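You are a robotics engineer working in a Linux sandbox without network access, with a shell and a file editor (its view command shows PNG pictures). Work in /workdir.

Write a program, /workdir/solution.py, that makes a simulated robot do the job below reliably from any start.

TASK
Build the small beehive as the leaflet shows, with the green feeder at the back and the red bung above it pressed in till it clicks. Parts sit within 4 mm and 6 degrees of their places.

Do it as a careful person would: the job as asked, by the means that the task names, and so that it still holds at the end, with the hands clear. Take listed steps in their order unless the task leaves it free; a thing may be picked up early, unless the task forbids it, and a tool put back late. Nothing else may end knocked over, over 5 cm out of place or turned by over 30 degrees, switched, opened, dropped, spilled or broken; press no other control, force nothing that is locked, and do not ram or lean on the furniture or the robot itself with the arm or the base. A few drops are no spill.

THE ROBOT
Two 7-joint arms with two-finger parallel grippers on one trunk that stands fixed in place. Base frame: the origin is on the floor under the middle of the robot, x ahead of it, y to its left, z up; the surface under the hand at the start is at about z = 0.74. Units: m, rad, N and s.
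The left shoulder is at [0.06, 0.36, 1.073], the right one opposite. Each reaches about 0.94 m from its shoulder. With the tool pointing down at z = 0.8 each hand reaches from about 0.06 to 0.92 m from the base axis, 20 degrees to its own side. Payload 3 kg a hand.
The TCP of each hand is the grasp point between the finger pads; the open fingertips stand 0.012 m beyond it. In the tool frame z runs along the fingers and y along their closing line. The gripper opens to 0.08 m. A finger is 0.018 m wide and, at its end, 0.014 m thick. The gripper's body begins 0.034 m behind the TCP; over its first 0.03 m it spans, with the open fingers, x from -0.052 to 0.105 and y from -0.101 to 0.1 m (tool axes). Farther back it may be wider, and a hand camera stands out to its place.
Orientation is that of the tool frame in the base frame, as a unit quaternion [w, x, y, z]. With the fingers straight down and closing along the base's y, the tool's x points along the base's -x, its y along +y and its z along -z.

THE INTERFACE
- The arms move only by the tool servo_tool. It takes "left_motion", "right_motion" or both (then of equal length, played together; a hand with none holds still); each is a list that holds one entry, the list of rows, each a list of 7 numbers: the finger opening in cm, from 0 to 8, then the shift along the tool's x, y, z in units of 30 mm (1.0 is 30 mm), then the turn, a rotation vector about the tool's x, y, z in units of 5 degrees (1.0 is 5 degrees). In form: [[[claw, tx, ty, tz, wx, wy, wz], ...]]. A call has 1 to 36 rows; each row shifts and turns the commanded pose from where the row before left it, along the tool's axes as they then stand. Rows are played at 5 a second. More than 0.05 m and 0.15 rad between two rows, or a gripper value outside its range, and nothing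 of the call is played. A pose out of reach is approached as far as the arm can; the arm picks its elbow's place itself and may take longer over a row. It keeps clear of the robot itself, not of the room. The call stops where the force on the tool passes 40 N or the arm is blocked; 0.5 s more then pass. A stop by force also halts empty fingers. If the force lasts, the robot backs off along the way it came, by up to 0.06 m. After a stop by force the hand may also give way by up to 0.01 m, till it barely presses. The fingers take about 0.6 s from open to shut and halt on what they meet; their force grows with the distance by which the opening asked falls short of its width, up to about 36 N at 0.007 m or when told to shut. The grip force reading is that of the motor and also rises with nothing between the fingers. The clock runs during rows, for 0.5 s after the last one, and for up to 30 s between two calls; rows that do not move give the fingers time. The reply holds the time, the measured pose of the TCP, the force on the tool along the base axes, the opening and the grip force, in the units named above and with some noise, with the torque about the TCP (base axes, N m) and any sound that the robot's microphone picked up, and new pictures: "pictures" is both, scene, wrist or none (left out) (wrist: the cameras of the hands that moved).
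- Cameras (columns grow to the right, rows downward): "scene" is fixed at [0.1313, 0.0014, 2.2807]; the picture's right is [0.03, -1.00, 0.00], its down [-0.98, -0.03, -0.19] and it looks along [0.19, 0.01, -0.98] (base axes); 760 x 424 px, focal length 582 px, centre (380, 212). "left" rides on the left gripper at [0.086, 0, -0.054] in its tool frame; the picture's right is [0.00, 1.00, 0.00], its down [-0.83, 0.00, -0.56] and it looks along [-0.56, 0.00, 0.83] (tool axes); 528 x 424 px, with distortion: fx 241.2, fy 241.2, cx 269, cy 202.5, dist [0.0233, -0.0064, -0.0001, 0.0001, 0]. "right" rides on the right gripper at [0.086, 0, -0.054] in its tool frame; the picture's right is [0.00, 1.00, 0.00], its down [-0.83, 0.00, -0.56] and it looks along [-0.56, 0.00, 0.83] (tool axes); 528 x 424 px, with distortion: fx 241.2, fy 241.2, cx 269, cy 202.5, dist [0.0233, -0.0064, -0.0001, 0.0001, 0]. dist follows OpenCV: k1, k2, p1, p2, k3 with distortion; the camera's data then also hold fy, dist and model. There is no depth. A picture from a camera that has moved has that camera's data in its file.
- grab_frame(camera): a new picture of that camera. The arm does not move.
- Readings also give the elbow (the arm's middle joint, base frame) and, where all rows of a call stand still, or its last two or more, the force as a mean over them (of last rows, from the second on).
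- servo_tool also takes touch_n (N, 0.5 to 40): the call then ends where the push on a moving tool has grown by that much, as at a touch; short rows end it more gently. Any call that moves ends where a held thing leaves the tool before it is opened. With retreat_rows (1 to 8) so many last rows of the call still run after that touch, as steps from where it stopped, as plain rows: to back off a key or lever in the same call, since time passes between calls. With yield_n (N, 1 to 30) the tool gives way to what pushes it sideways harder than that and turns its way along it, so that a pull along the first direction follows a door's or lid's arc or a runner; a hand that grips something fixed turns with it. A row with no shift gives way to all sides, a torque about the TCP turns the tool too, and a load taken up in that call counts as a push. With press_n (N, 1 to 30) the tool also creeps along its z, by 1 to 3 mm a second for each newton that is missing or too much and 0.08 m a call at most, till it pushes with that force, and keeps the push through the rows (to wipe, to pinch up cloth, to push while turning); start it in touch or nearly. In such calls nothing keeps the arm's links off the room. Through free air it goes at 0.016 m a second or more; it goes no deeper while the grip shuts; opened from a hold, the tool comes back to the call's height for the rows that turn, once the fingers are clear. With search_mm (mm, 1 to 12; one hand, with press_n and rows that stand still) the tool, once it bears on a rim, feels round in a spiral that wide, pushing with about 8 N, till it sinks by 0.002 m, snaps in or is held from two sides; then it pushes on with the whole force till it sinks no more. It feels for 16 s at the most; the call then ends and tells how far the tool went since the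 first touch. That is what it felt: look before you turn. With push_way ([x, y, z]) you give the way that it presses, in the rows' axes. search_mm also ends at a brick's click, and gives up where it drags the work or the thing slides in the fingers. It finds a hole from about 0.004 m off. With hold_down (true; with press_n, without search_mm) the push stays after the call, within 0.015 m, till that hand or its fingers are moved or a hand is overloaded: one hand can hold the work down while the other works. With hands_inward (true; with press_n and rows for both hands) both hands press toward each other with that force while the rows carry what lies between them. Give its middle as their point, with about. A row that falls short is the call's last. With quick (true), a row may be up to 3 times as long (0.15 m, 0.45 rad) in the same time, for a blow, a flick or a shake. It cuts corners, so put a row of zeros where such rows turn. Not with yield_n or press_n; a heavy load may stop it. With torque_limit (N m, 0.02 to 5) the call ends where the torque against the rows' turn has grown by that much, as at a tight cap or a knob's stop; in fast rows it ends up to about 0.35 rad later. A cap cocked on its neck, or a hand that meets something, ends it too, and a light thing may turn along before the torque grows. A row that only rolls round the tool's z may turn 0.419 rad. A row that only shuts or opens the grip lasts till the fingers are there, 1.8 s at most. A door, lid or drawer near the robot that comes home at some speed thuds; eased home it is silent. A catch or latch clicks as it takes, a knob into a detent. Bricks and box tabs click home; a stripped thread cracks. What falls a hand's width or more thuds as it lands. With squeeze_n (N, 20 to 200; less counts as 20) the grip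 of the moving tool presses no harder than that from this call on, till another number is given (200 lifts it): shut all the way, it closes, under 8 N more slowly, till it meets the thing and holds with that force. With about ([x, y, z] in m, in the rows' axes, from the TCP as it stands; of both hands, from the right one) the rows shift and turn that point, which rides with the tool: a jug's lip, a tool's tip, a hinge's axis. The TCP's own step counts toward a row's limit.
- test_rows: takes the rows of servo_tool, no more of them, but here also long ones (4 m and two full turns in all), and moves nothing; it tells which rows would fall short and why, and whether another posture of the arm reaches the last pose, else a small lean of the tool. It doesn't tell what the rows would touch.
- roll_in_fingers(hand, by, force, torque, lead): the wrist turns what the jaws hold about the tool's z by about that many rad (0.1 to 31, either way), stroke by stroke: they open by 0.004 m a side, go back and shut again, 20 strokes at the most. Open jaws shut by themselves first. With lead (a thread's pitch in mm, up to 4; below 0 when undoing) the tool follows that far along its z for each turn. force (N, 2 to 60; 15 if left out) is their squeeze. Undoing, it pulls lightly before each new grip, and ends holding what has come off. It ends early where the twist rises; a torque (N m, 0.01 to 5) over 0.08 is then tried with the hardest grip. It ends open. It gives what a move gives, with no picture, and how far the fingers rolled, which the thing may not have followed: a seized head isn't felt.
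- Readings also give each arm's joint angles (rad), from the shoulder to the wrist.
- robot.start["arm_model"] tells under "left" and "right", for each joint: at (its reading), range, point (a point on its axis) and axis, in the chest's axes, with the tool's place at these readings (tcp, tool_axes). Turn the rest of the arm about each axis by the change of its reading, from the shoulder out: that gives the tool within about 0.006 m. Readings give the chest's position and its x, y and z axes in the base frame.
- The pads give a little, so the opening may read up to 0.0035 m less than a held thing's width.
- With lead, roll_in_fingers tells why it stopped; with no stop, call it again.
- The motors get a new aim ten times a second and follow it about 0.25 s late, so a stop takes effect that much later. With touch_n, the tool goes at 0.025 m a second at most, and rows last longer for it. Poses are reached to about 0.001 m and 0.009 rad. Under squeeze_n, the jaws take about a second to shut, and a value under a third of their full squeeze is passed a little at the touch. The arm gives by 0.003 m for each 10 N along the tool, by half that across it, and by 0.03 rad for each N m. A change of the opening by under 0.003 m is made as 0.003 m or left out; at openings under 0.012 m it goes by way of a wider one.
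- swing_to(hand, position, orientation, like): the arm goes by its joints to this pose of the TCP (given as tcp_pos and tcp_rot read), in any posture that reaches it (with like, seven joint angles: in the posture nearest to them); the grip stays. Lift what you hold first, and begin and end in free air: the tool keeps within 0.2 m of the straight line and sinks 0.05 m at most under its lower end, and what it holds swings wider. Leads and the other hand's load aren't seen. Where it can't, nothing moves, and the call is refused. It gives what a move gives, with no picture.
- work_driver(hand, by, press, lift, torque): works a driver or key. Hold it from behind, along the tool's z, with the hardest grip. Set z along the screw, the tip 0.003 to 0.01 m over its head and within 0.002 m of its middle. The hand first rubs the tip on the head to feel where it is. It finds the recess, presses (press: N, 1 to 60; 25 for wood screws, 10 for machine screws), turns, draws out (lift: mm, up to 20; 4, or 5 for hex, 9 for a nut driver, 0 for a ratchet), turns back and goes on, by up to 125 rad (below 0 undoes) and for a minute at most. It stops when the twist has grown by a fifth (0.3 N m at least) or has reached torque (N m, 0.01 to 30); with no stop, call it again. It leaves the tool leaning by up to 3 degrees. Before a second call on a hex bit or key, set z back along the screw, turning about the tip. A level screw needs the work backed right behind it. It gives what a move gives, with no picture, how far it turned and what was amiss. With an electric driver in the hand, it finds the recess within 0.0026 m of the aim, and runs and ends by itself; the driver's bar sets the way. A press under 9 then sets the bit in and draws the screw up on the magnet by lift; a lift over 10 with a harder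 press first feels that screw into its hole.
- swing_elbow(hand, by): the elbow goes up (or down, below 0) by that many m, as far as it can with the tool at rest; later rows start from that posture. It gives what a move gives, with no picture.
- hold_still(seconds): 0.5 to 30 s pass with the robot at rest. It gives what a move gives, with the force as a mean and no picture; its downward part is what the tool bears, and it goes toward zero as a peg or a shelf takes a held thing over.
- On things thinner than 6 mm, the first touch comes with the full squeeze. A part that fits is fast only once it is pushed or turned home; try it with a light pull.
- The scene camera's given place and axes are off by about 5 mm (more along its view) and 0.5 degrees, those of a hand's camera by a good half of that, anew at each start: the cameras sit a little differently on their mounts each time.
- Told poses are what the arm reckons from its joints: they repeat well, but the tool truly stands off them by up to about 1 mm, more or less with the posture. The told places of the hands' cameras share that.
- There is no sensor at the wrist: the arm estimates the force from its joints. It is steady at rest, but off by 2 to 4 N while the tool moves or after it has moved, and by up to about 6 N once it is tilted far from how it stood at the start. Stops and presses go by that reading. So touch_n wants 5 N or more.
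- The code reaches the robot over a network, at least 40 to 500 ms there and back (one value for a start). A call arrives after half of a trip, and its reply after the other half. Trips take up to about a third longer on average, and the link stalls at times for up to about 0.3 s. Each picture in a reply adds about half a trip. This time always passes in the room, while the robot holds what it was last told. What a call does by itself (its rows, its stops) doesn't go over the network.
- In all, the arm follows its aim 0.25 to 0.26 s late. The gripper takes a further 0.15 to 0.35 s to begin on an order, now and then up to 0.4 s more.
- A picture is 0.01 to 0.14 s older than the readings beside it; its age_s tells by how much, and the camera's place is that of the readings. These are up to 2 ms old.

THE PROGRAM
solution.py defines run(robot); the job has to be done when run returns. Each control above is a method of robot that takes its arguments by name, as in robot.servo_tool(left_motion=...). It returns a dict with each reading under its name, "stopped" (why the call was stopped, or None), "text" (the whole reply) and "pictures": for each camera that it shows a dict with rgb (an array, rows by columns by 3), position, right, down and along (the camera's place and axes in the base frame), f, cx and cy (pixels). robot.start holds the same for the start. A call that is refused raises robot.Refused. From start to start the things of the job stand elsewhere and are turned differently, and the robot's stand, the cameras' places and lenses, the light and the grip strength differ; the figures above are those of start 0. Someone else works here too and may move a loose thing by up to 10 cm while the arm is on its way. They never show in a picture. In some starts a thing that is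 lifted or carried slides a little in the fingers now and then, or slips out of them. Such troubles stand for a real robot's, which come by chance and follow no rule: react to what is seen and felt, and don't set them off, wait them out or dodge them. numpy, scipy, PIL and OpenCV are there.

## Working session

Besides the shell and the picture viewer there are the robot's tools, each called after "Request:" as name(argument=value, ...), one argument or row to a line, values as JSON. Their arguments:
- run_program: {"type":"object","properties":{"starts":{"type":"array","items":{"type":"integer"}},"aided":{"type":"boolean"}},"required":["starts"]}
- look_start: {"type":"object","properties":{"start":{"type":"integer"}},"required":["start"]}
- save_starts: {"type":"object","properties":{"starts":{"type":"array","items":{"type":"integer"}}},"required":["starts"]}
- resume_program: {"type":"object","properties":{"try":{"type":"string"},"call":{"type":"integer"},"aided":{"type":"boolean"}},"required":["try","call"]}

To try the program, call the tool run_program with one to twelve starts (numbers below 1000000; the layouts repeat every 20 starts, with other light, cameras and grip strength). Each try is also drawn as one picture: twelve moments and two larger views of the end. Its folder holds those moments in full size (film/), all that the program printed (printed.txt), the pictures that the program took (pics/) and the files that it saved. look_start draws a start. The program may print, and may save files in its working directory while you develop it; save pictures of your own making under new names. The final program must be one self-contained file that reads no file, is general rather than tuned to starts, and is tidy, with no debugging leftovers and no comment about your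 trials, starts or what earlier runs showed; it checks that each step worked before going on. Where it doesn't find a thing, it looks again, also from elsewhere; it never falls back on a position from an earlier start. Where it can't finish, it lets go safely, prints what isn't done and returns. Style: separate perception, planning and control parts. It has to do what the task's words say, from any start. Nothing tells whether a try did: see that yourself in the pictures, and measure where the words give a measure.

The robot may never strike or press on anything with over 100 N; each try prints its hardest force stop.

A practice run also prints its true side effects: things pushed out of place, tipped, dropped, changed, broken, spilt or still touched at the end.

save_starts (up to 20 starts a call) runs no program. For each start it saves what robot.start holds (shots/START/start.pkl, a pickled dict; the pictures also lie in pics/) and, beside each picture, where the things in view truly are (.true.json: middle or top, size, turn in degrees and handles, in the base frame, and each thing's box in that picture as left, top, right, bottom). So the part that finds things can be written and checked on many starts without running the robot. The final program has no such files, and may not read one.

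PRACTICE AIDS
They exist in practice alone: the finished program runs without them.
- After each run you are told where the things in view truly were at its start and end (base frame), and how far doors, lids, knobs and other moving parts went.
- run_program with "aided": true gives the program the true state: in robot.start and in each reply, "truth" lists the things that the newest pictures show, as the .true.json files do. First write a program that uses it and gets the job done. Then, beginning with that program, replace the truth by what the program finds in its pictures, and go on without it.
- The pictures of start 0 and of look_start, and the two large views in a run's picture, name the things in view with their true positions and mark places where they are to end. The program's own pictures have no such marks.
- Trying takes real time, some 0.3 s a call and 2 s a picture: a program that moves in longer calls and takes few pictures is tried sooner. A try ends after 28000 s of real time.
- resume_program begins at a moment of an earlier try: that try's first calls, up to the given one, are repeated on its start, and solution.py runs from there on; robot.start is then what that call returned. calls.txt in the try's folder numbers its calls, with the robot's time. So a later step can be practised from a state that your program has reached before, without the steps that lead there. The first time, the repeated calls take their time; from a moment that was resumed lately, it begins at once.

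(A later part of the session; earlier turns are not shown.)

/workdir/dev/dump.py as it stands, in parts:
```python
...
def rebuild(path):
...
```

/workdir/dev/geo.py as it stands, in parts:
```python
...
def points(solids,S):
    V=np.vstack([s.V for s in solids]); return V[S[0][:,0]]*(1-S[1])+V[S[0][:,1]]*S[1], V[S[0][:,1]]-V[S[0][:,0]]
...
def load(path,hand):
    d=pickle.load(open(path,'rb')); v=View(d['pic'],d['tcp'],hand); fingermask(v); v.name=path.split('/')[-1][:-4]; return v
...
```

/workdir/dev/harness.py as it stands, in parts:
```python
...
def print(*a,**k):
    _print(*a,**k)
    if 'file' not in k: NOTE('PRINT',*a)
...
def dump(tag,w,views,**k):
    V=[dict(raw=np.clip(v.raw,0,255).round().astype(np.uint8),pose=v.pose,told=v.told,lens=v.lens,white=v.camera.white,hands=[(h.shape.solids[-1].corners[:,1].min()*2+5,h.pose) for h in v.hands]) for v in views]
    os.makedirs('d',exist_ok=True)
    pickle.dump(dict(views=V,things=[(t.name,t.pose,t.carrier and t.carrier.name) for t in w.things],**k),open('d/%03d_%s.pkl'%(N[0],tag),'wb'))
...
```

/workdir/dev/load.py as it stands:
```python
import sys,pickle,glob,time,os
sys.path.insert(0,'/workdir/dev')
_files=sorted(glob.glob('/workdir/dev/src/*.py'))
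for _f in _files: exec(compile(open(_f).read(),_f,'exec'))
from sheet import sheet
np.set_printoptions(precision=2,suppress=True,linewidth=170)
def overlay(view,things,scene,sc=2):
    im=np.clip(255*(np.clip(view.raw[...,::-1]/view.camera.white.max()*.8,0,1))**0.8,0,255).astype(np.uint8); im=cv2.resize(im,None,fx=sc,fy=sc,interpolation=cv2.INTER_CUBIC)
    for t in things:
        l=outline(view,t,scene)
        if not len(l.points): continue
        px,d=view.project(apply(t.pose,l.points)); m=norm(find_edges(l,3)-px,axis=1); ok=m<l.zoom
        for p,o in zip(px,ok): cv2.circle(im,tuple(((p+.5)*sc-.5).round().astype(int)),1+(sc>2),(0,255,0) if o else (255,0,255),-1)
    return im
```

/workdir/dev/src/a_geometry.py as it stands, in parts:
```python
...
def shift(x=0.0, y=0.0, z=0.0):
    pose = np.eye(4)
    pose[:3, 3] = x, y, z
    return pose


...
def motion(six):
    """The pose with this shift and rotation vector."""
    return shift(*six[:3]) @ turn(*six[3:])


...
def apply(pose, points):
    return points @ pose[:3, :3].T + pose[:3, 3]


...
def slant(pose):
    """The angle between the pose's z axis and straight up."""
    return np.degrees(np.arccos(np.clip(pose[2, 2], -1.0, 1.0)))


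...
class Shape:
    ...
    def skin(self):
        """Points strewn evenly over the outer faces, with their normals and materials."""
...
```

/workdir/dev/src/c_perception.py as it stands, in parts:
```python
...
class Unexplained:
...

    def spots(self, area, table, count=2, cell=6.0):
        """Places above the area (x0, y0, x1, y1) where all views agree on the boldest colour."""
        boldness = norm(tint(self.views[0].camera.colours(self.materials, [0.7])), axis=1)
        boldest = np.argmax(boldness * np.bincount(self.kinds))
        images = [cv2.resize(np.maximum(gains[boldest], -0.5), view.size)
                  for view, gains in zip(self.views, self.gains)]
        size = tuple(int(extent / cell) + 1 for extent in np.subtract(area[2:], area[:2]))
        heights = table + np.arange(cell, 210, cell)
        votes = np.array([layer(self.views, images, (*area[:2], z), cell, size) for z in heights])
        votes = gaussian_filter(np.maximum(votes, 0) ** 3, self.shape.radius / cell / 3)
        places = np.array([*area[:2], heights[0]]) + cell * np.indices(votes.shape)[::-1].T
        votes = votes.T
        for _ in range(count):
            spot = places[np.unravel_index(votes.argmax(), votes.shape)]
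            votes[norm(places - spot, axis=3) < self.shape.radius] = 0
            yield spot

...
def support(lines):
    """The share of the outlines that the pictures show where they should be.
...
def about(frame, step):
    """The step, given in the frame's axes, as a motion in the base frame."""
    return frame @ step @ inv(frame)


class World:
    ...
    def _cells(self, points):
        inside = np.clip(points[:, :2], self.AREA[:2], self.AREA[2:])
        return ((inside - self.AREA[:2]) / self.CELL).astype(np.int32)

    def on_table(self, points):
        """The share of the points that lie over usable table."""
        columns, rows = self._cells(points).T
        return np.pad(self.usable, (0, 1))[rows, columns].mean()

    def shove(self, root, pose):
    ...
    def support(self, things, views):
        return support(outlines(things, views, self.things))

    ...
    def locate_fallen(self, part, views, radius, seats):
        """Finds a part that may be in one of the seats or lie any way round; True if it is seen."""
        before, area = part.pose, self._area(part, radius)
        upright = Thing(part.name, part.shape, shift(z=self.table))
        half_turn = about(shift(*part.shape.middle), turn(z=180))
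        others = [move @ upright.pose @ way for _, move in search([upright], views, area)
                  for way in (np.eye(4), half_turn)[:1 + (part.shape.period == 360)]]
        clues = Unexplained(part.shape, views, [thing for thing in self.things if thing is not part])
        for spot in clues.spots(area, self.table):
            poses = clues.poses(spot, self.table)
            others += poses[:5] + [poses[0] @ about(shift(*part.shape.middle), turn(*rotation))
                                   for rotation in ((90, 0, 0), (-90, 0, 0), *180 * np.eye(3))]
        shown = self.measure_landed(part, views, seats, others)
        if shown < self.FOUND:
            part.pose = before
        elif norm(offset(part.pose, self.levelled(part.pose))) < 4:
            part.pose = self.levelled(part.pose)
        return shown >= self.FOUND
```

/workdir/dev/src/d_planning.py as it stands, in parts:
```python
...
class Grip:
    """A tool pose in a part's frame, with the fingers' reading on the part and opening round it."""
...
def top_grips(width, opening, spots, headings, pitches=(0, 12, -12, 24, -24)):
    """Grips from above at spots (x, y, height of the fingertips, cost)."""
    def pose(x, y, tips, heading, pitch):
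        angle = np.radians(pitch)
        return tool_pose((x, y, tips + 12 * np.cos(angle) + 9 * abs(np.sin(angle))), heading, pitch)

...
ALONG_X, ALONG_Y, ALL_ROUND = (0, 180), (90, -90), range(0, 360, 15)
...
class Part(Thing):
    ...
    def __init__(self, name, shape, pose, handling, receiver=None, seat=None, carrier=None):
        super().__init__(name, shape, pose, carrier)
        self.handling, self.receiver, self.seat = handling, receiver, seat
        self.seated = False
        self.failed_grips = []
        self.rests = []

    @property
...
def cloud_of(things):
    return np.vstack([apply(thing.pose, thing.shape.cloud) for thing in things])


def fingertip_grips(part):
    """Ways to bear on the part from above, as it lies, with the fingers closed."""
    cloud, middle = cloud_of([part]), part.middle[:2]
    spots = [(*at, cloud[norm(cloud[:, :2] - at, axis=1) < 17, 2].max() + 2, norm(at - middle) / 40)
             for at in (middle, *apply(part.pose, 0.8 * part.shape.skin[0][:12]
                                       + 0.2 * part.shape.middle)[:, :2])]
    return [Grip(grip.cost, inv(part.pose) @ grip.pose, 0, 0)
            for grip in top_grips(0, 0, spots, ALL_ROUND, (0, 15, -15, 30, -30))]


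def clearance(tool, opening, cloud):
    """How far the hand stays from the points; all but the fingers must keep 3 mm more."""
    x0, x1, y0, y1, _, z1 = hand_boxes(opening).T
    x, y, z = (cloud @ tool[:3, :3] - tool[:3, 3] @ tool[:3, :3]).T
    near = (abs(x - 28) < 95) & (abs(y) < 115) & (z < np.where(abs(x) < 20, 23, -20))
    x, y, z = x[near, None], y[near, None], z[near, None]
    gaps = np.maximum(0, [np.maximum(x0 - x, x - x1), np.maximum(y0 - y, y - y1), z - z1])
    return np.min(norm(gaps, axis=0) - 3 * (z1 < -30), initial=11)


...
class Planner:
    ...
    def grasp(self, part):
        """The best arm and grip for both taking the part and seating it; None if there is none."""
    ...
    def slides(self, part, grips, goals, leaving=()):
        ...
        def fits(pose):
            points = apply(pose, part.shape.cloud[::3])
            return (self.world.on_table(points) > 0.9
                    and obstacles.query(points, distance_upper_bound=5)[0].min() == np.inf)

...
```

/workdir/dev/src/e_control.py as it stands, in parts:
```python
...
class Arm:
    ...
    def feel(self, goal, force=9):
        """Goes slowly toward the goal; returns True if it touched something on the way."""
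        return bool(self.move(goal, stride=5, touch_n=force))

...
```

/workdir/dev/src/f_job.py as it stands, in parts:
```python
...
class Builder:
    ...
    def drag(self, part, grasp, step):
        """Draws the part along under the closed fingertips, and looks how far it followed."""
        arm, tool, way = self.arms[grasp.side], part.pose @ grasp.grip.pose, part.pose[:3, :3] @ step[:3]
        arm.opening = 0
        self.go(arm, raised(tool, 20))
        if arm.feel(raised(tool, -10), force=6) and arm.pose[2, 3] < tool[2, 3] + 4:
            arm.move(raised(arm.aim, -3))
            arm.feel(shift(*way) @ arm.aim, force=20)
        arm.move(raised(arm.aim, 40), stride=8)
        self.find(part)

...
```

```bash
cd /workdir/runs; cut -c1-220 029_start14/log.txt | grep -v "locate " | head -120; tail -20 029_start14/log.txt | cut -c1-200
```

```text
404    0 RESUME /workdir/runs/020_start14/d/404_state_find.pkl 0.0
410 1018 landed bung 0.87 [   9.9  -71.3 -148.6    0.4   -1.2    5.2] 1.9s
410 1018 fallen bung True [627.   80.7 749.4] 0 3.4s
410 1018 plan bung None 0.4s
410 1018 room_for bung None 7.5s
410 1018 way_out bung ('roof', 'right', 15.8, array([ 0.,  0., 81.]), 0, array([ 40. , -69.3,   0. ]), array([ 0., -0.,  0.])) 3.7s
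424 1070   swing [0.227, -0.819, -0.761, 2.58, -0.555, 1.271, -0.164] None
424 1070 held roof 0.75 [ 0.   0.6  0.2 -0.3  0.   0.1] 0.5s
428 1079 plan bung None 0.3s
428 1079 room_for bung None 0.3s
428 1079 way_out bung ('bung', 'right', 0, array([ 4.9, -9.7, 37.1]), 30, array([ -28.5, -106.3,    0. ]), array([0., 0., 0.])) 3.6s
438 1121   swing [-0.641, -0.578, -0.012, 2.609, -0.003, 1.114, -0.654] None
444 1137 landed bung 0.85 [  10.3  -70.8 -148.5    0.3   -1.1    5.3] 2.1s
444 1137 fallen bung True [627.3  81.2 749.4] 0 3.6s
444 1137 plan bung None 0.3s
444 1137 room_for bung None 0.3s
444 1137 way_out bung ('bung', 'right', 0, array([ 4.9, -9.7, 37.1]), 30, array([ -28.5, -106.3,    0. ]), array([0., 0., 0.])) 3.4s
446 1156   swing [0.237, -0.812, -0.77, 2.571, -0.55, 1.274, -0.173] None
460 1206 landed bung 0.87 [  10.2  -70.4 -148.6    0.3   -0.7    5.3] 0.1s
460 1206 fallen bung True [627.3  81.3 749.4] 0 1.7s
460 1206 plan bung None 0.3s
460 1206 room_for bung None 0.3s
460 1206 way_out bung ('bung', 'right', 0, array([ 4.9, -9.7, 37.1]), 30, array([ -28.5, -106.3,    0. ]), array([0., 0., 0.])) 3.6s
462 1222   swing [0.227, -0.822, -0.759, 2.581, -0.559, 1.271, -0.161] None
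466 1238   stop right stopped in row 2 (right hand): the force on the tool passed its limit at 40 N (the readings are from after the stop) [0.6324, 0.0723, 0.7751] [0.5, -1.5, 0.7] []
476 1270 landed bung 0.85 [  10.6  -70.1 -148.4    0.4   -0.8    5.3] 2.2s
476 1270 fallen bung True [627.9  81.8 749.4] 0 3.7s
476 1270 plan bung None 0.3s
476 1270 room_for bung None 0.3s
476 1270 way_out bung ('bung', 'right', 0, array([ 4.9, -9.7, 37.1]), 30, array([ -28.5, -106.3,    0. ]), array([0., 0., 0.])) 3.7s
478 1288   swing [0.237, -0.82, -0.768, 2.574, -0.557, 1.272, -0.161] None
482 1304   stop right stopped in row 2 (right hand): the force on the tool passed its limit at 40 N (the readings are from after the stop) [0.6346, 0.0708, 0.7748] [0.5, -0.3, 2.4] []
487 1326   swing [-0.632, -0.588, -0.012, 2.616, -0.014, 1.108, -0.635] None
493 1341 landed bung 0.83 [  10.5  -69.8 -148.6    0.5   -1.2    5.3] 2.2s
493 1341 fallen bung True [627.7  81.9 749.4] 0 3.7s
493 1341 PRINT Trouble: there is no room to take the bung.
499 1364 landed bung 0.88 [  11.   -69.7 -149.     0.6   -1.     5.3] 0.1s
499 1364 fallen bung True [628.   82.2 749.4] 0 1.7s
499 1364 plan bung None 0.3s
499 1364 room_for bung None 0.3s
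499 1364 way_out bung ('bung', 'right', 0, array([ 4.9, -9.7, 37.1]), 30, array([ -28.5, -106.3,    0. ]), array([0., 0., 0.])) 4.0s
501 1381   swing [0.248, -0.827, -0.777, 2.578, -0.567, 1.276, -0.157] None
515 1429 landed bung 0.87 [  12.8  -70.5 -149.1    0.9   -0.6    5.5] 0.1s
515 1429 fallen bung True [629.   79.9 749.4] 0 1.7s
515 1429 plan bung None 0.3s
515 1429 room_for bung None 0.3s
515 1429 way_out bung ('bung', 'right', 0, array([ 4.9, -9.7, 37.1]), 30, array([ -28.5, -106.3,    0. ]), array([0., 0., 0.])) 4.0s
530 1490 landed bung 0.81 [  13.5  -69.3 -149.7    0.6   -1.1    5.5] 2.3s
530 1490 fallen bung True [629.4  80.4 749.4] 0 3.8s
530 1490 plan bung None 0.3s
530 1490 room_for bung None 0.3s
530 1490 way_out bung ('bung', 'right', 0, array([ 4.9, -9.7, 37.1]), 30, array([ -28.5, -106.3,    0. ]), array([0., 0., 0.])) 4.0s
545 1554 landed bung 0.85 [  13.7  -68.9 -149.5    0.6   -1.1    5.5] 2.3s
545 1554 fallen bung True [629.6  80.7 749.4] 0 3.9s
545 1554 plan bung None 0.3s
545 1554 room_for bung None 0.3s
545 1554 way_out bung ('bung', 'right', 0, array([ 4.9, -9.7, 37.1]), 30, array([ -28.5, -106.3,    0. ]), array([0., 0., 0.])) 4.0s
560 1616 landed bung 0.83 [  13.7  -68.1 -149.3    0.5   -0.8    5.5] 2.3s
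560 1616 fallen bung True [629.8  81.8 749.4] 0 3.9s
560 1616 plan bung None 0.3s
560 1616 room_for bung None 0.3s
560 1616 way_out bung ('bung', 'right', 0, array([ 4.9, -9.7, 37.1]), 30, array([ -28.5, -106.3,    0. ]), array([0., 0., 0.])) 3.9s
575 1678 landed bung 0.87 [  14.   -67.8 -149.4    0.7   -0.8    5.5] 2.3s
575 1678 fallen bung True [629.9  81.9 749.4] 0 3.8s
575 1678 PRINT Trouble: there is no room to take the bung.
581 1700 landed bung 0.86 [  13.8  -67.7 -149.4    0.6   -0.8    5.5] 2.2s
581 1700 fallen bung True [630.   82.  749.4] 0 3.7s
581 1700 plan bung None 0.3s
581 1700 room_for bung None 0.3s
581 1700 way_out bung ('bung', 'right', 0, array([ 4.9, -9.7, 37.1]), 30, array([ -28.5, -106.3,    0. ]), array([0., 0., 0.])) 3.7s
596 1763 landed bung 0.89 [  14.2  -67.4 -149.7    0.7   -0.9    5.6] 0.1s
596 1763 fallen bung True [630.   82.2 749.4] 0 1.8s
596 1763 plan bung None 0.3s
596 1763 room_for bung None 0.4s
596 1763 way_out bung ('bung', 'right', 0, array([ 4.9, -9.7, 37.1]), 30, array([ -28.5, -106.3,    0. ]), array([0., 0., 0.])) 4.2s
611 1823 landed bung 0.89 [  13.8  -66.8 -149.3    0.6   -1.1    5.6] 0.1s
611 1823 fallen bung True [629.9  82.9 749.4] 0 1.7s
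611 1823 plan bung None 0.3s
611 1823 room_for bung None 0.3s
611 1823 way_out bung ('bung', 'right', 0, array([ 4.9, -9.7, 37.1]), 30, array([ -28.5, -106.3,    0. ]), array([ 0.,  0., -0.])) 4.0s
616 1853   stop right stopped in row 2 (right hand): the force on the tool passed its limit at 40 N (the readings are from after the stop) [0.6357, 0.0728, 0.7747] [0.8, -0.9, 2.1] []
626 1885 landed bung 0.83 [  13.8  -66.8 -149.5    0.6   -1.     5.6] 2.2s
626 1885 fallen bung True [630.   82.9 749.4] 0 4.0s
626 1885 plan bung None 0.3s
626 1885 room_for bung None 0.3s
626 1885 way_out bung ('bung', 'right', 0, array([ 4.9, -9.7, 37.1]), 30, array([ -28.5, -106.3,    0. ]), array([0., 0., 0.])) 4.1s
641 1948 landed bung 0.86 [  13.5  -66.3 -149.9    0.7   -1.2    5.6] 2.3s
641 1948 fallen bung True [629.9  83.3 749.4] 0 3.9s
641 1948 plan bung None 0.3s
641 1948 room_for bung None 0.3s
641 1948 way_out bung ('bung', 'right', 0, array([ 4.9, -9.7, 37.1]), 30, array([ -28.5, -106.3,    0. ]), array([ 0.,  0., -0.])) 4.3s
656 2011 landed bung 0.89 [  15.2  -66.3 -149.9    0.8   -0.7    5.7] 0.1s
656 2011 fallen bung True [631.3  83.5 749.4] 0 1.8s
656 2011 PRINT Trouble: there is no room to take the bung.
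662 2032 landed bung 0.85 [  15.7  -66.4 -149.3    0.6   -1.3    5.6] 2.3s
662 2032 fallen bung True [631.7  83.4 749.4] 0 4.0s
662 2032 plan bung None 0.3s
662 2032 room_for bung None 0.3s
662 2032 way_out bung ('bung', 'right', 0, array([ 4.9, -9.7, 37.1]), 30, array([ -28.5, -106.3,    0. ]), array([0., 0., 0.])) 4.4s
677 2094 landed bung 0.88 [  15.1  -65.7 -149.1    0.4   -1.     5.7] 0.1s
677 2094 fallen bung True [631.5  84.1 749.4] 0 1.8s
677 2094 plan bung None 0.3s
677 2094 room_for bung None 0.3s
677 2094 way_out bung ('bung', 'right', 0, array([ 4.9, -9.7, 37.1]), 30, array([ -28.5, -106.3,    0. ]), array([ 0.,  0., -0.])) 4.1s
692 2155 landed bung 0.86 [  16.5  -66.8 -149.8    1.    -0.6    5.7] 2.0s
692 2155 fallen bung True [632.9  82.7 749.4] 0 3.5s
692 2155 plan bung None 0.3s
692 2155 room_for bung None 0.3s
692 2155 way_out bung ('bung', 'right', 0, array([ 4.9, -9.7, 37.1]), 30, array([ -28.5, -106.3,    0. ]), array([0., 0., 0.])) 3.6s
707 2217 landed bung 0.89 [  15.4  -66.4 -149.4    0.7   -1.3    5.7] 0.1s
707 2217 fallen bung True [631.7  83.2 749.4] 0 2.0s
707 2217 plan bung None 0.3s
707 2217 room_for bung None 0.3s
707 2217 way_out bung ('bung', 'right', 0, array([ 4.9, -9.7, 37.1]), 30, array([ -28.5, -106.3,    0. ]), array([0., 0., 0.])) 4.7s
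722 2278 landed bung 0.89 [  15.7  -65.8 -149.6    0.7   -1.4    5.7] 0.1s
722 2278 fallen bung True [632.   83.8 749.4] 0 1.7s
722 2278 plan bung None 0.3s
722 2278 room_for bung None 0.3s
722 2278 way_out bung ('bung', 'right', 0, array([ 4.9, -9.7, 37.1]), 30, array([ -28.5, -106.3,    0. ]), array([0., 0., 0.])) 4.4s
737 2340 landed bung 0.85 [  17.5  -67.4 -149.9    0.8   -0.6    5.7] 2.3s
899 2872 hive floor 0.81 [-0.4  3.3 -0.3  0.   0.   0.2] bung [625.2 151.6 898.2] 0.7s
899 2872 landed bung 0.57 [ 0.3 -0.7  2.   0.3 -1.2 -0.1] 0.6s
899 2872 PRINT Trouble: the bung did not click.
906 2892 locate floor True 0.75 [541.7 190.1 767. ] -94.9 1.0s
906 2892 landed bung 0.84 [ 1.4  5.2  4.2 22.1 -4.3 -5. ] 4.4s
906 2892 fallen bung True [623.9 152.7 902. ] 23 5.7s
906 2892 plan bung ('left', 3.3, array([ 0. ,  0. , 23.1]), 24) 0.4s
908 2903 locate bung True 0.85 [624.5 152.5 901.8] 94.2 13.1s
915 2930 held bung 0.8 [-0.8 -0.1 -0.3 -0.   0.1 -0. ] 0.0s
918 2935 held bung 0.87 [-0.7 -0.1 -0.1 -0.   0.  -0. ] 0.0s
918 2935 hive floor 0.93 [ 0.7  0.7  0.2  0.1 -0.   0.1] entrance block [466.5 196.1 775.1] 0.3s
920 2939   lowered bung [-2.4 -0.  -4.5  0.1 -0.1 -0.2] 0
921 2939 held bung 0.82 [-0.4 -0.1 -0.  -0.   0.1 -0. ] 0.0s
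929 2953 hive floor 0.9 [-0.1 -0.8  0.1 -0.1  0.1  0.1] bung [625.5 151.6 903.7] 0.6s
929 2953 landed bung 0.89 [ 0.1 -0.3  4.8 -1.   0.9  0.1] 0.1s
938 2969   stop left None [0.6254, 0.1522, 0.9218] [-7.6, 2.9, 15.3] ['heard: snap']
945 2978 hive floor 0.89 [ 0.1 -0.  -0.3  0.   0.  -0. ] bung [625.5 151.7 898.2] 0.6s
945 2978 landed bung 0.93 [-0.1 -0.1 -0.1 -0.2 -0.4  0. ] 0.1s
945 2978 PRINT done
947 2988 END real 1540
```

View /workdir/runs/029_start14/film.png

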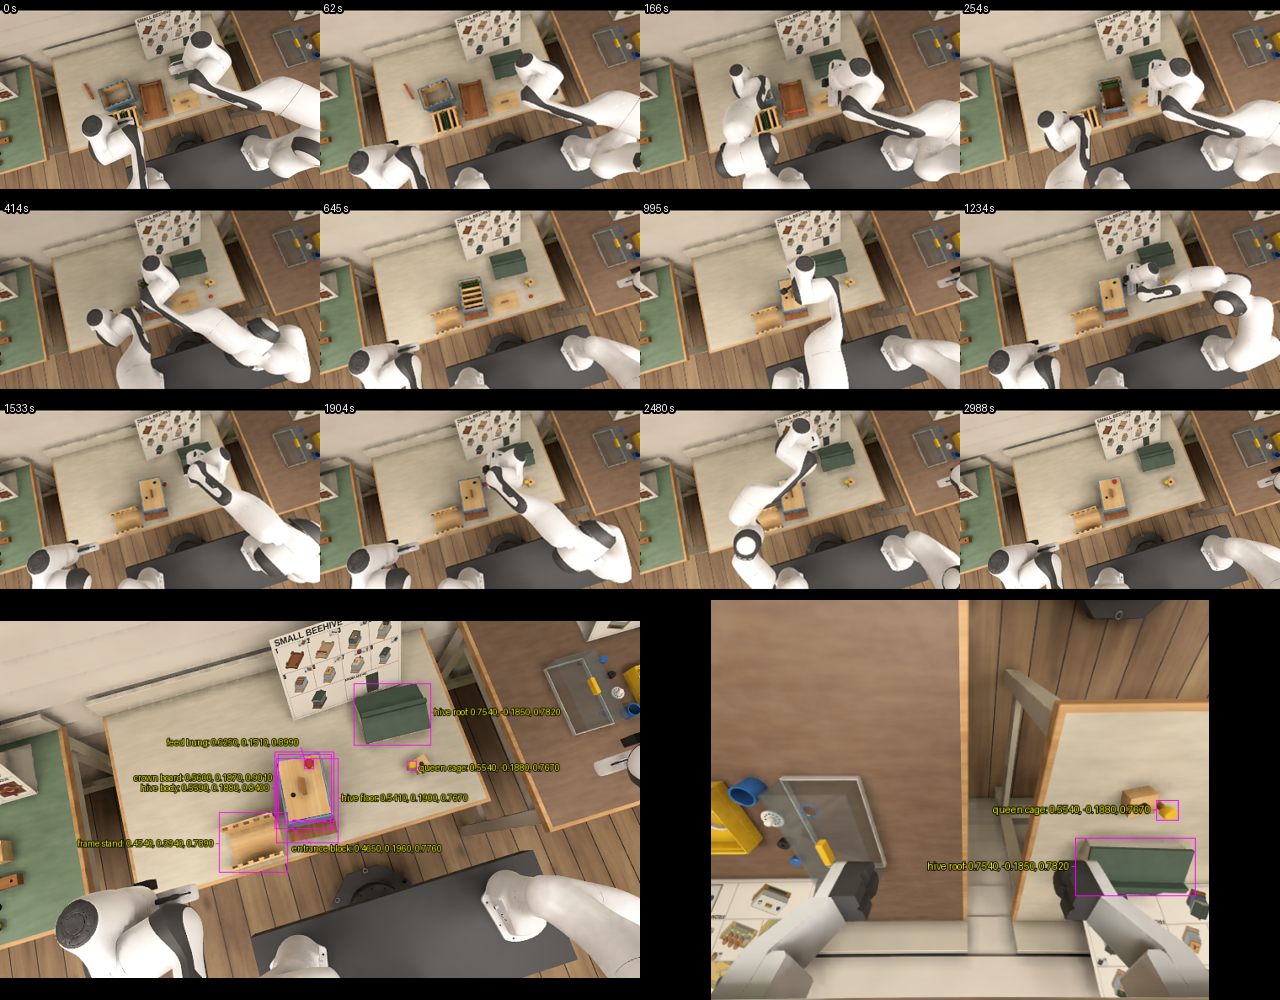

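```bash
cd /workdir/dev; cat > t_hist.py <<'E'
import pickle,sys,numpy as np
run,a,b,h=sys.argv[1:5]
for n,name,r,held in pickle.load(open('/workdir/runs/%s/hist.pkl'%run,'rb')):
    if int(a)<=n<=int(b) and h+'_tcp_pos' in r: print(n,name,r['time'],np.round(np.array(r[h+'_tcp_pos'])*1000,1),r[h+'_contact_force'],r[h+'_gripper_width'],str(r['stopped'])[:60])
E
python t_hist.py 029_start14 428 438 right; python t_hist.py 029_start14 462 468 right; echo; python t_hist.py 025_start13 136 143 left; sed -n '/^8[0-9][0-9]/p' ../runs/029_start14/log.txt | cut -c1-170 | grep -v "locate\|room_for\|landed" | tail -32
```

```text
428 servo_tool 1078.9 [ 754.8 -185.2  861.5] [-0.5, 0.1, -2.5] 0.0338 None
429 servo_tool 1086.1 [ 753.4 -185.9  953. ] [1.3, 0.6, -0.8] 0.0 None
430 servo_tool 1088.9 [631.8  71.  957.1] [1.1, -1.1, -0.2] 0.0 None
431 servo_tool 1096.5 [632.4  72.1 797.2] [-0.3, -1.1, 0.6] 0.0 None
432 servo_tool 1098.9 [633.4  71.2 775.4] [1.0, -1.5, 2.0] 0.0 stopped in row 8 (right hand): the force on the tool changed
433 servo_tool 1100.1 [633.7  71.1 775.2] [0.1, -2.5, 6.4] 0.0 None
434 servo_tool 1105.5 [605.6 -33.9 771.8] [1.8, 0.1, -0.4] 0.0 None
435 servo_tool 1107.8 [605.6 -34.2 812.6] [0.4, 0.5, 0.3] 0.0 None
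436 servo_tool 1111.8 [605.4 -35.  955.6] [-0.7, -0.9, -1.2] 0.0 None
437 servo_tool 1116.0 [ 349.4 -581.  1078.1] [1.1, 1.2, -2.1] 0.0 None
438 swing_to 1121.4 [ 349.5 -581.1 1078.5] [-0.3, -1.6, 0.2] 0.0 None
462 swing_to 1221.7 [ 347.5 -578.4 1079.8] [0.9, 0.2, -0.1] 0.0 None
463 servo_tool 1226.7 [631.6  72.  956.1] [-0.5, 0.4, -0.6] 0.0 None
464 servo_tool 1234.1 [631.9  71.5 796.9] [-0.5, -0.5, 1.1] 0.0 None
465 servo_tool 1236.4 [631.8  71.8 775. ] [0.2, -0.4, 0.3] 0.0 stopped in row 7 (right hand): the force on the tool changed
466 servo_tool 1237.7 [632.4  72.3 775.1] [0.5, -1.5, 0.7] 0.0 stopped in row 2 (right hand): the force on the tool passed 
467 servo_tool 1243.3 [603.7 -33.2 775.8] [1.7, 1.3, 0.4] 0.0 None
468 servo_tool 1245.6 [603.5 -33.7 815.6] [0.9, -0.8, -1.4] 0.0 None

137 servo_tool 317.0 [611.4 400.4 943.1] [-0.4, 1.2, -0.7] 0.0 None
138 servo_tool 324.2 [611.2 400.5 793.4] [2.3, 1.6, -1.6] 0.0 None
139 servo_tool 326.4 [612.4 400.4 769.9] [1.3, 2.4, -2.5] 0.0 stopped in row 7 (left hand): the force on the tool changed 
140 servo_tool 327.6 [612.1 400.1 769.7] [0.2, 3.1, 4.7] 0.0 None
141 servo_tool 333.2 [706.3 455.3 769.9] [-0.5, 0.4, 7.7] 0.0 None
142 servo_tool 335.4 [706.2 455.7 805.8] [0.3, 0.4, -1.8] 0.0 None
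143 servo_tool 339.2 [705.9 455.7 942.7] [0.2, 1.2, -3.0] 0.0801 None
805 2614 fallen bung True [ 851.4 -103.1  944.9] 133 3.4s
805 2614 plan bung None 4.9s
805 2614 way_out bung ('bung', 'right', 0, array([-12. ,  19. , -10.8]), 30, array([-75. , 129.9,  -0. ]), array([-0., -0.,  0.])) 1.5s
815 2650 fallen bung True [629.   76.7 751.9] 34 3.3s
815 2650 PRINT Trouble: there is no room to take the bung.
822 2674 fallen bung True [628.6  75.4 752.3] 35 4.1s
822 2674 plan bung ('right', 4.6, array([-0. , -0. , 24.5]), 0) 0.5s
826 2693 plan bung ('left', 5.2, array([ 0. ,  0. , 22.1]), 12) 0.1s
831 2711 plan bung ('right', 4.6, array([-0. , -0. , 24.5]), 0) 0.5s
843 2743 held bung 0.37 [ 0.   0.   0.2  0.  -0.1 -0. ] 0.0s
846 2748 PRINT Trouble: could not take the bung: it is not seen in the fingers as it should be.
854 2773 fallen bung True [627.8  77.1 753.7] 36 3.1s
854 2773 plan bung ('right', 4.7, array([ 0. ,  0. , 22.1]), 12) 0.1s
856 2787   swing [0.236, -0.819, -0.768, 2.574, -0.557, 1.276, -0.175] None
866 2810 held bung 0.5 [-0.5  0.4 -0.5 -0.1 -0.   0. ] 0.0s
871 2823 held bung 0.56 [-0.3  0.5 -0.3 -0.1 -0.   0. ] 0.0s
871 2823 hive floor 0.78 [ 1.8 -2.2  1.1  0.  -0.2  0. ] entrance block [462.8 195.9 775.3] 0.3s
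873 2827   lowered bung [ 1.8 -0.4 -6.6  0.1  0.  -0.1] 0
874 2827 held bung 0.46 [-0.1  0.2 -0.2 -0.1 -0.   0. ] 0.0s
881 2837 hive floor 0.87 [-0.  -0.4 -0.4 -0.2  0.  -0.1] bung [622.2 150.9 903.6] 0.6s
894 2864   stop left stopped in row 2 (left hand): the force on the tool passed its limit at 40 N (the readings are from after the stop) [0.6236, 0.152, 0.9281] [-3.7, -1
899 2872 hive floor 0.81 [-0.4  3.3 -0.3  0.   0.   0.2] bung [625.2 151.6 898.2] 0.7s
899 2872 PRINT Trouble: the bung did not click.
```

```bash
cd /workdir/dev; python - <<'E'
p='src/c_perception.py'; s=open(p).read()
s=s.replace('''    def spots(self, area, table, count=2, cell=6.0):
        """Places above the area (x0, y0, x1, y1) where all views agree on the boldest colour."""
''','''    def spots(self, area, table, on_table, count=2, cell=6.0):
        """Places above the area (x0, y0, x1, y1) where all views agree on the boldest colour.

        High places count only over usable table, which leaves out the pictures on the leaflet.
        """
''').replace('''        votes = votes.T
''','''        votes = votes.T * (on_table(places) | (places[..., 2] < table + 30))
''').replace('''        inside = np.clip(points[:, :2], self.AREA[:2], self.AREA[2:])
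''','''        inside = np.clip(points[..., :2], self.AREA[:2], self.AREA[2:])
''').replace('''        """The share of the points that lie over usable table."""
        columns, rows = self._cells(points).T
        return np.pad(self.usable, (0, 1))[rows, columns].mean()
''','''        """Which of the points lie over usable table."""
        cells = self._cells(points)
        return np.pad(self.usable, (0, 1))[cells[..., 1], cells[..., 0]]
''').replace("clues.spots(area, self.table):","clues.spots(area, self.table, self.on_table):")
open(p,'w').write(s)
p='src/d_planning.py'; s=open(p).read()
s=s.replace("self.world.on_table(points) > 0.9","self.world.on_table(points).mean() > 0.9")
old=s[s.index('def fingertip_grips'):s.index('def clearance')]
new='''def fingertip_grips(part):
    """Ways to bear on the part from above with the fingers closed; others after each drag."""
    cloud, middle = cloud_of([part]), part.middle[:2]
    outer = apply(part.pose, np.roll(part.shape.skin[0], 12 * part.drags, axis=0)[:12])[:, :2]
    spots = [(*at, cloud[norm(cloud[:, :2] - at, axis=1) < 17, 2].max() + 2, norm(at - middle) / 40)
             for at in (middle, *(0.75 * outer + 0.25 * middle))]
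    return [Grip(grip.cost, inv(part.pose) @ grip.pose, 0, 0)
            for grip in top_grips(0, 0, spots, ALL_ROUND, (0, 15, -15, 30, -30))]


'''
s=s.replace(old,new).replace('''        self.failed_grips = []
        self.rests = []
''','''        self.failed_grips, self.drags = [], 0
        self.rests = []
''')
open(p,'w').write(s)
p='src/f_job.py'; s=open(p).read()
s=s.replace('''        arm, tool, way = self.arms[grasp.side], part.pose @ grasp.grip.pose, part.pose[:3, :3] @ step[:3]
        arm.opening = 0
''','''        arm, tool = self.arms[grasp.side], part.pose @ grasp.grip.pose
        part.drags += 1
        arm.opening = 0
''').replace("arm.feel(shift(*way) @ arm.aim, force=20)","arm.feel(about(part.pose, motion(step)) @ arm.aim, force=20)")
open(p,'w').write(s)
E
grep -n "on_table" src/*.py *.py | cut -c1-150; ls ../runs/029_start14/d | grep "^80[0-9]"; cat fallen.py | head -30; python t_out.py 020_start5:110 020_start15:205 020_start6:426 020_start18:321 020_start16:332 020_start14:404
```

```text
src/c_perception.py:207:    def spots(self, area, table, on_table, count=2, cell=6.0):
src/c_perception.py:221:        votes = votes.T * (on_table(places) | (places[..., 2] < table + 30))
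src/c_perception.py:525:    def on_table(self, points):
src/c_perception.py:681:        for spot in clues.spots(area, self.table, self.on_table):
src/d_planning.py:319:            return (self.world.on_table(points).mean() > 0.9
805_fallen.pkl
805_landed.pkl
805_loc.pkl
809_state_find.pkl
"""fallen.py runs... : each injected/real drop, where the part truly lay and what was found"""
import sys; _a=sys.argv[1:]; __name__='x'
exec(open('/workdir/dev/dump.py').read())
M={'floor':'hive floor','body':'hive body','feeder':'frame feeder','bung':'feed bung','roof':'hive roof'}
np.set_printoptions(precision=0); ims=[]
for run in _a:
    H={h[0]:h for h in pickle.load(open(run+'/hist.pkl','rb'))}; seen=[]
    for f in sorted(glob.glob(run+'/d/*_fallen.pkl')):
        n=int(os.path.basename(f)[:3]); w,V,t,d=rebuild(f)
        T=[x for k in range(n-5,n+1) for x in H[k][2].get('truth',[]) if x['name']==M.get(t.name,t.name)]
        tr=min(T,key=lambda x:norm(np.array(x['centre'])*1000-t.middle)) if T else dict(centre=[0,0,0],tilt=-1)
        c=np.array(tr['centre'])*1000; key=(t.name,*(c//4),*(t.middle//5))
        if key in seen: continue
        seen.append(key); s=w.support([t],V)
        print(run[-7:],n,t.name,len(V),'true',c,tr.get('tilt'),'found err',t.middle-c,'tilt %d'%slant(t.pose),'sup %.2f'%s)
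        if slant(t.pose)>5 or norm(t.middle-c)>3:
            v=max(V,key=lambda v:len(outline(v,t,w.things).points)); im=overlay(v,[t],w.things,2); h=150
            p=np.clip(v.project(t.middle[None])[0][0]*2,h,np.multiply(v.size,2)-h).astype(int); im=im[p[1]-h:p[1]+h,p[0]-h:p[0]+h].copy()
            cv2.putText(im,'%s:%d'%(run.split('start')[1],n),(5,20),0,.6,(0,255,255),2); ims.append(im)
while len(ims)%5: ims.append(ims[0]*0)
if ims: cv2.imwrite('/workdir/v/a.png',np.vstack([np.hstack(ims[i:i+5]) for i in range(0,len(ims),5)]))
020_start5:110 feeder slant 0 z 782 ['feeder w0 lean14 [106. 106.]', 'GRASP left 1.9'] 4s
020_start15:205 comb frame slant 88 z 746 ['comb frame w0 lean0 [55. 95.]', 'GRASP left 5.8'] 3s
020_start6:426 comb frame slant 85 z 748 ['frame stand w13 lean0 [ -0. 110.]', 'comb frame w0 lean0 [130.  75.]', 'GRASP left 5.6'] 8s
020_start18:321 comb frame slant 0 z 782 ['comb frame w0 lean30 [ 75. 130.]', 'GRASP left 1.9'] 5s
020_start16:332 comb frame slant 87 z 762 ['frame stand w13 lean0 [  0. 150.]', 'GRASP left 6.4'] 4s
020_start14:404 bung slant 0 z 749 ['bung w0 lean30 [-145.  -39.]', 'GRASP right 3.4'] 15s
```

```bash
cd /workdir/dev; cat > t_leaf.py <<'E'
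import sys; __name__='x'
exec(open('/workdir/dev/dump.py').read())
w,V,t,d=rebuild('/workdir/runs/029_start14/d/805_fallen.pkl')
st=pickle.load(open('/workdir/runs/029_start14/d/809_state_find.pkl','rb')); w.usable=st['outline']; w.table=st['table']
print(len(V),t.middle,w.support([t],V)); t.pose=d['before'][d['i']]
print(w.locate_fallen(t,V,*d['args']),t.middle,slant(t.pose))
E
python t_leaf.py
```

```text
3 [ 851.38 -103.13  944.92] 0.7484952308336292
True [629.35  76.19 749.35] 0.0
```

Request:
resume_program(
  try="runs/020_start18",
  call=321,
  aided=true,
)

```text
start 18: the program ran to its end; ended at 890 s after 79 calls; force stops 0; side effects: none; picture: runs/030_start18/film.png
truly, at the start (base frame, m): hive floor middle [0.683, 0.057, 0.767], turned 91.0 degrees; entrance block middle [0.533, 0.491, 0.748], turned 134.0 degrees; hive body middle [0.761, 0.313, 0.796], turned -177.0 degrees; comb frame middle [0.517, 0.346, 0.793], turned 7.0 degrees; comb frame middle [0.522, 0.312, 0.793], turned 7.0 degrees; comb frame middle [0.53, 0.245, 0.793], turned 7.0 degrees; comb frame middle [0.535, 0.211, 0.793], turned 7.0 degrees; frame feeder middle [0.526, 0.279, 0.793], turned 7.0 degrees; crown board middle [0.551, -0.177, 0.751], turned 0.0 degrees; queen cage middle [0.64, -0.431, 0.767], turned 4.0 degrees; hive roof middle [0.756, -0.309, 0.782], turned 92.0 degrees; feed bung middle [0.498, -0.362, 0.75], turned -94.0 degrees; frame stand middle [0.526, 0.279, 0.789], turned 7.0 degrees; cage block middle [0.57, -0.325, 0.755], turned -90.0 degrees; leaflet middle [1.005, -0.213, 0.873], turned -87.0 degrees
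truly, at the end (base frame, m): hive floor middle [0.683, 0.057, 0.767], turned 91.0 degrees; hive body middle [0.666, 0.056, 0.84], turned -89.0 degrees; comb frame middle [0.632, 0.056, 0.844], turned -89.0 degrees; comb frame middle [0.735, 0.057, 0.844], turned 91.0 degrees; comb frame middle [0.7, 0.057, 0.844], turned -89.0 degrees; comb frame middle [0.666, 0.055, 0.844], turned -89.0 degrees; frame feeder middle [0.598, 0.056, 0.844], turned -89.0 degrees; crown board middle [0.551, -0.177, 0.751], turned 0.0 degrees; queen cage middle [0.64, -0.431, 0.767], turned 4.0 degrees; hive roof middle [0.756, -0.309, 0.782], turned 92.0 degrees; feed bung middle [0.498, -0.362, 0.75], turned -94.0 degrees
done
```

Request:
resume_program(
  try="runs/020_start16",
  call=332,
  aided=true,
)

```text
start 16: the program ran to its end; ended at 971 s after 68 calls; force stops 0; side effects: none; picture: runs/031_start16/film.png
truly, at the start (base frame, m): hive floor middle [0.649, 0.029, 0.767], turned -90.0 degrees; entrance block middle [0.575, 0.454, 0.748], turned 178.0 degrees; hive body middle [0.8, 0.286, 0.796], turned 100.0 degrees; comb frame middle [0.562, 0.286, 0.793], turned -4.0 degrees; comb frame middle [0.559, 0.252, 0.793], turned -4.0 degrees; comb frame middle [0.554, 0.185, 0.793], turned -4.0 degrees; comb frame middle [0.552, 0.151, 0.793], turned -4.0 degrees; frame feeder middle [0.557, 0.219, 0.793], turned -4.0 degrees; crown board middle [0.498, -0.188, 0.751], turned 3.0 degrees; queen cage middle [0.501, -0.324, 0.767], turned 37.0 degrees; hive roof middle [0.744, -0.233, 0.782], turned 177.0 degrees; feed bung middle [0.499, -0.395, 0.75], turned -97.0 degrees; cage block middle [0.57, -0.325, 0.755], turned -90.0 degrees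; frame stand middle [0.557, 0.219, 0.789], turned -4.0 degrees; leaflet middle [0.972, -0.286, 0.873], turned -95.0 degrees
truly, at the end (base frame, m): hive floor middle [0.649, 0.029, 0.767], turned -90.0 degrees; entrance block middle [0.573, 0.028, 0.776], turned 90.0 degrees; hive body middle [0.667, 0.028, 0.84], turned 90.0 degrees; comb frame middle [0.586, 0.311, 0.752], turned -91.0 degrees; comb frame middle [0.633, 0.027, 0.844], turned -90.0 degrees; comb frame middle [0.667, 0.027, 0.844], turned -90.0 degrees; comb frame middle [0.701, 0.027, 0.844], turned -90.0 degrees; frame feeder middle [0.735, 0.027, 0.844], turned -90.0 degrees; crown board middle [0.498, -0.188, 0.751], turned 3.0 degrees; queen cage middle [0.501, -0.324, 0.767], turned 37.0 degrees; hive roof middle [0.744, -0.233, 0.782], turned 177.0 degrees; feed bung middle [0.499, -0.395, 0.75], turned -97.0 degrees; frame stand middle [0.591, 0.389, 0.789], turned -4.0 degrees
Trouble: the comb frame is not where it was.
Trouble: there is no room to take the comb frame.
Trouble: there is no room to take the comb frame.
Trouble: there is no room to take the comb frame.
Trouble: there is no room to take the comb frame.
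Trouble: there is no room to take the comb frame.
Trouble: there is no room to take the comb frame.
Trouble: there is no room to take the comb frame.
Stopped gave up on the comb frame
```

```bash
cd /workdir/runs; cut -c1-200 031_start16/log.txt | head -30
```

```text
332    0 RESUME /workdir/runs/020_start16/d/332_state_find.pkl 0.0
338  721 locate floor True 0.8 [648.5  29.2 767.1] -90.1 1.2s
338  721 locate frame stand True 0.57 [588.7 238.7 788.9] 176.1 0.2s
338  721 landed comb frame 0.72 [-133.1   28.9  -41.5   86.   -10.7    6.7] 3.6s
338  721 fallen comb frame True [583.8 163.8 762.8] 86 5.4s
338  721 plan comb frame None 0.2s
338  721 room_for comb frame None 0.0s
338  721 way_out comb frame ('frame stand', 'left', 13.5, array([64.5,  0. , 84. ]), 0, array([  0., 150.,   0.]), array([0., 0., 0.])) 3.6s
340  737 locate frame stand True 0.63 [589.  238.7 788.4] 176.0 0.9s
347  750 held frame stand 0.84 [-0.4 -0.   0.   0.1 -0.  -0.1] 0.5s
351  762 plan comb frame ('left', 6.3, array([-63.5,   4. ,  81. ]), 90) 1.0s
355  771 locate comb frame False 0.0 [583.8 163.8 762.8] -92.3 0.7s
355  771 PRINT Trouble: the comb frame is not where it was.
362  786 locate floor True 0.79 [648.4  29.1 767.1] -90.1 1.1s
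362  786 locate frame stand True 0.54 [589.3 388.8 788.7] 176.4 0.2s
362  786 landed comb frame 0.76 [-10.6 -83.1 -61.9  -0.    0.3   0.3] 3.0s
362  786 fallen comb frame True [680.8  17.7 782.2] 0 4.8s
362  786 plan comb frame None 0.2s
362  786 room_for comb frame None 0.2s
362  786 way_out comb frame None 4.0s
362  786 PRINT Trouble: there is no room to take the comb frame.
368  814 locate floor True 0.81 [648.2  28.6 767.4] -90.0 1.1s
368  814 landed comb frame 0.76 [ -9.5 -82.9 -66.9  -1.2  -0.2  -0.1] 3.6s
368  814 fallen comb frame True [679.7  17.7 777.4] 1 5.3s
368  814 plan comb frame None 0.1s
368  814 room_for comb frame None 0.2s
368  814 way_out comb frame None 3.4s
368  814 PRINT Trouble: there is no room to take the comb frame.
374  842 locate floor True 0.81 [648.1  28.9 767.3] -90.0 0.9s
374  842 landed comb frame 0.76 [ -9.6 -82.9 -68.6  -1.2  -0.1  -0. ] 3.3s
```

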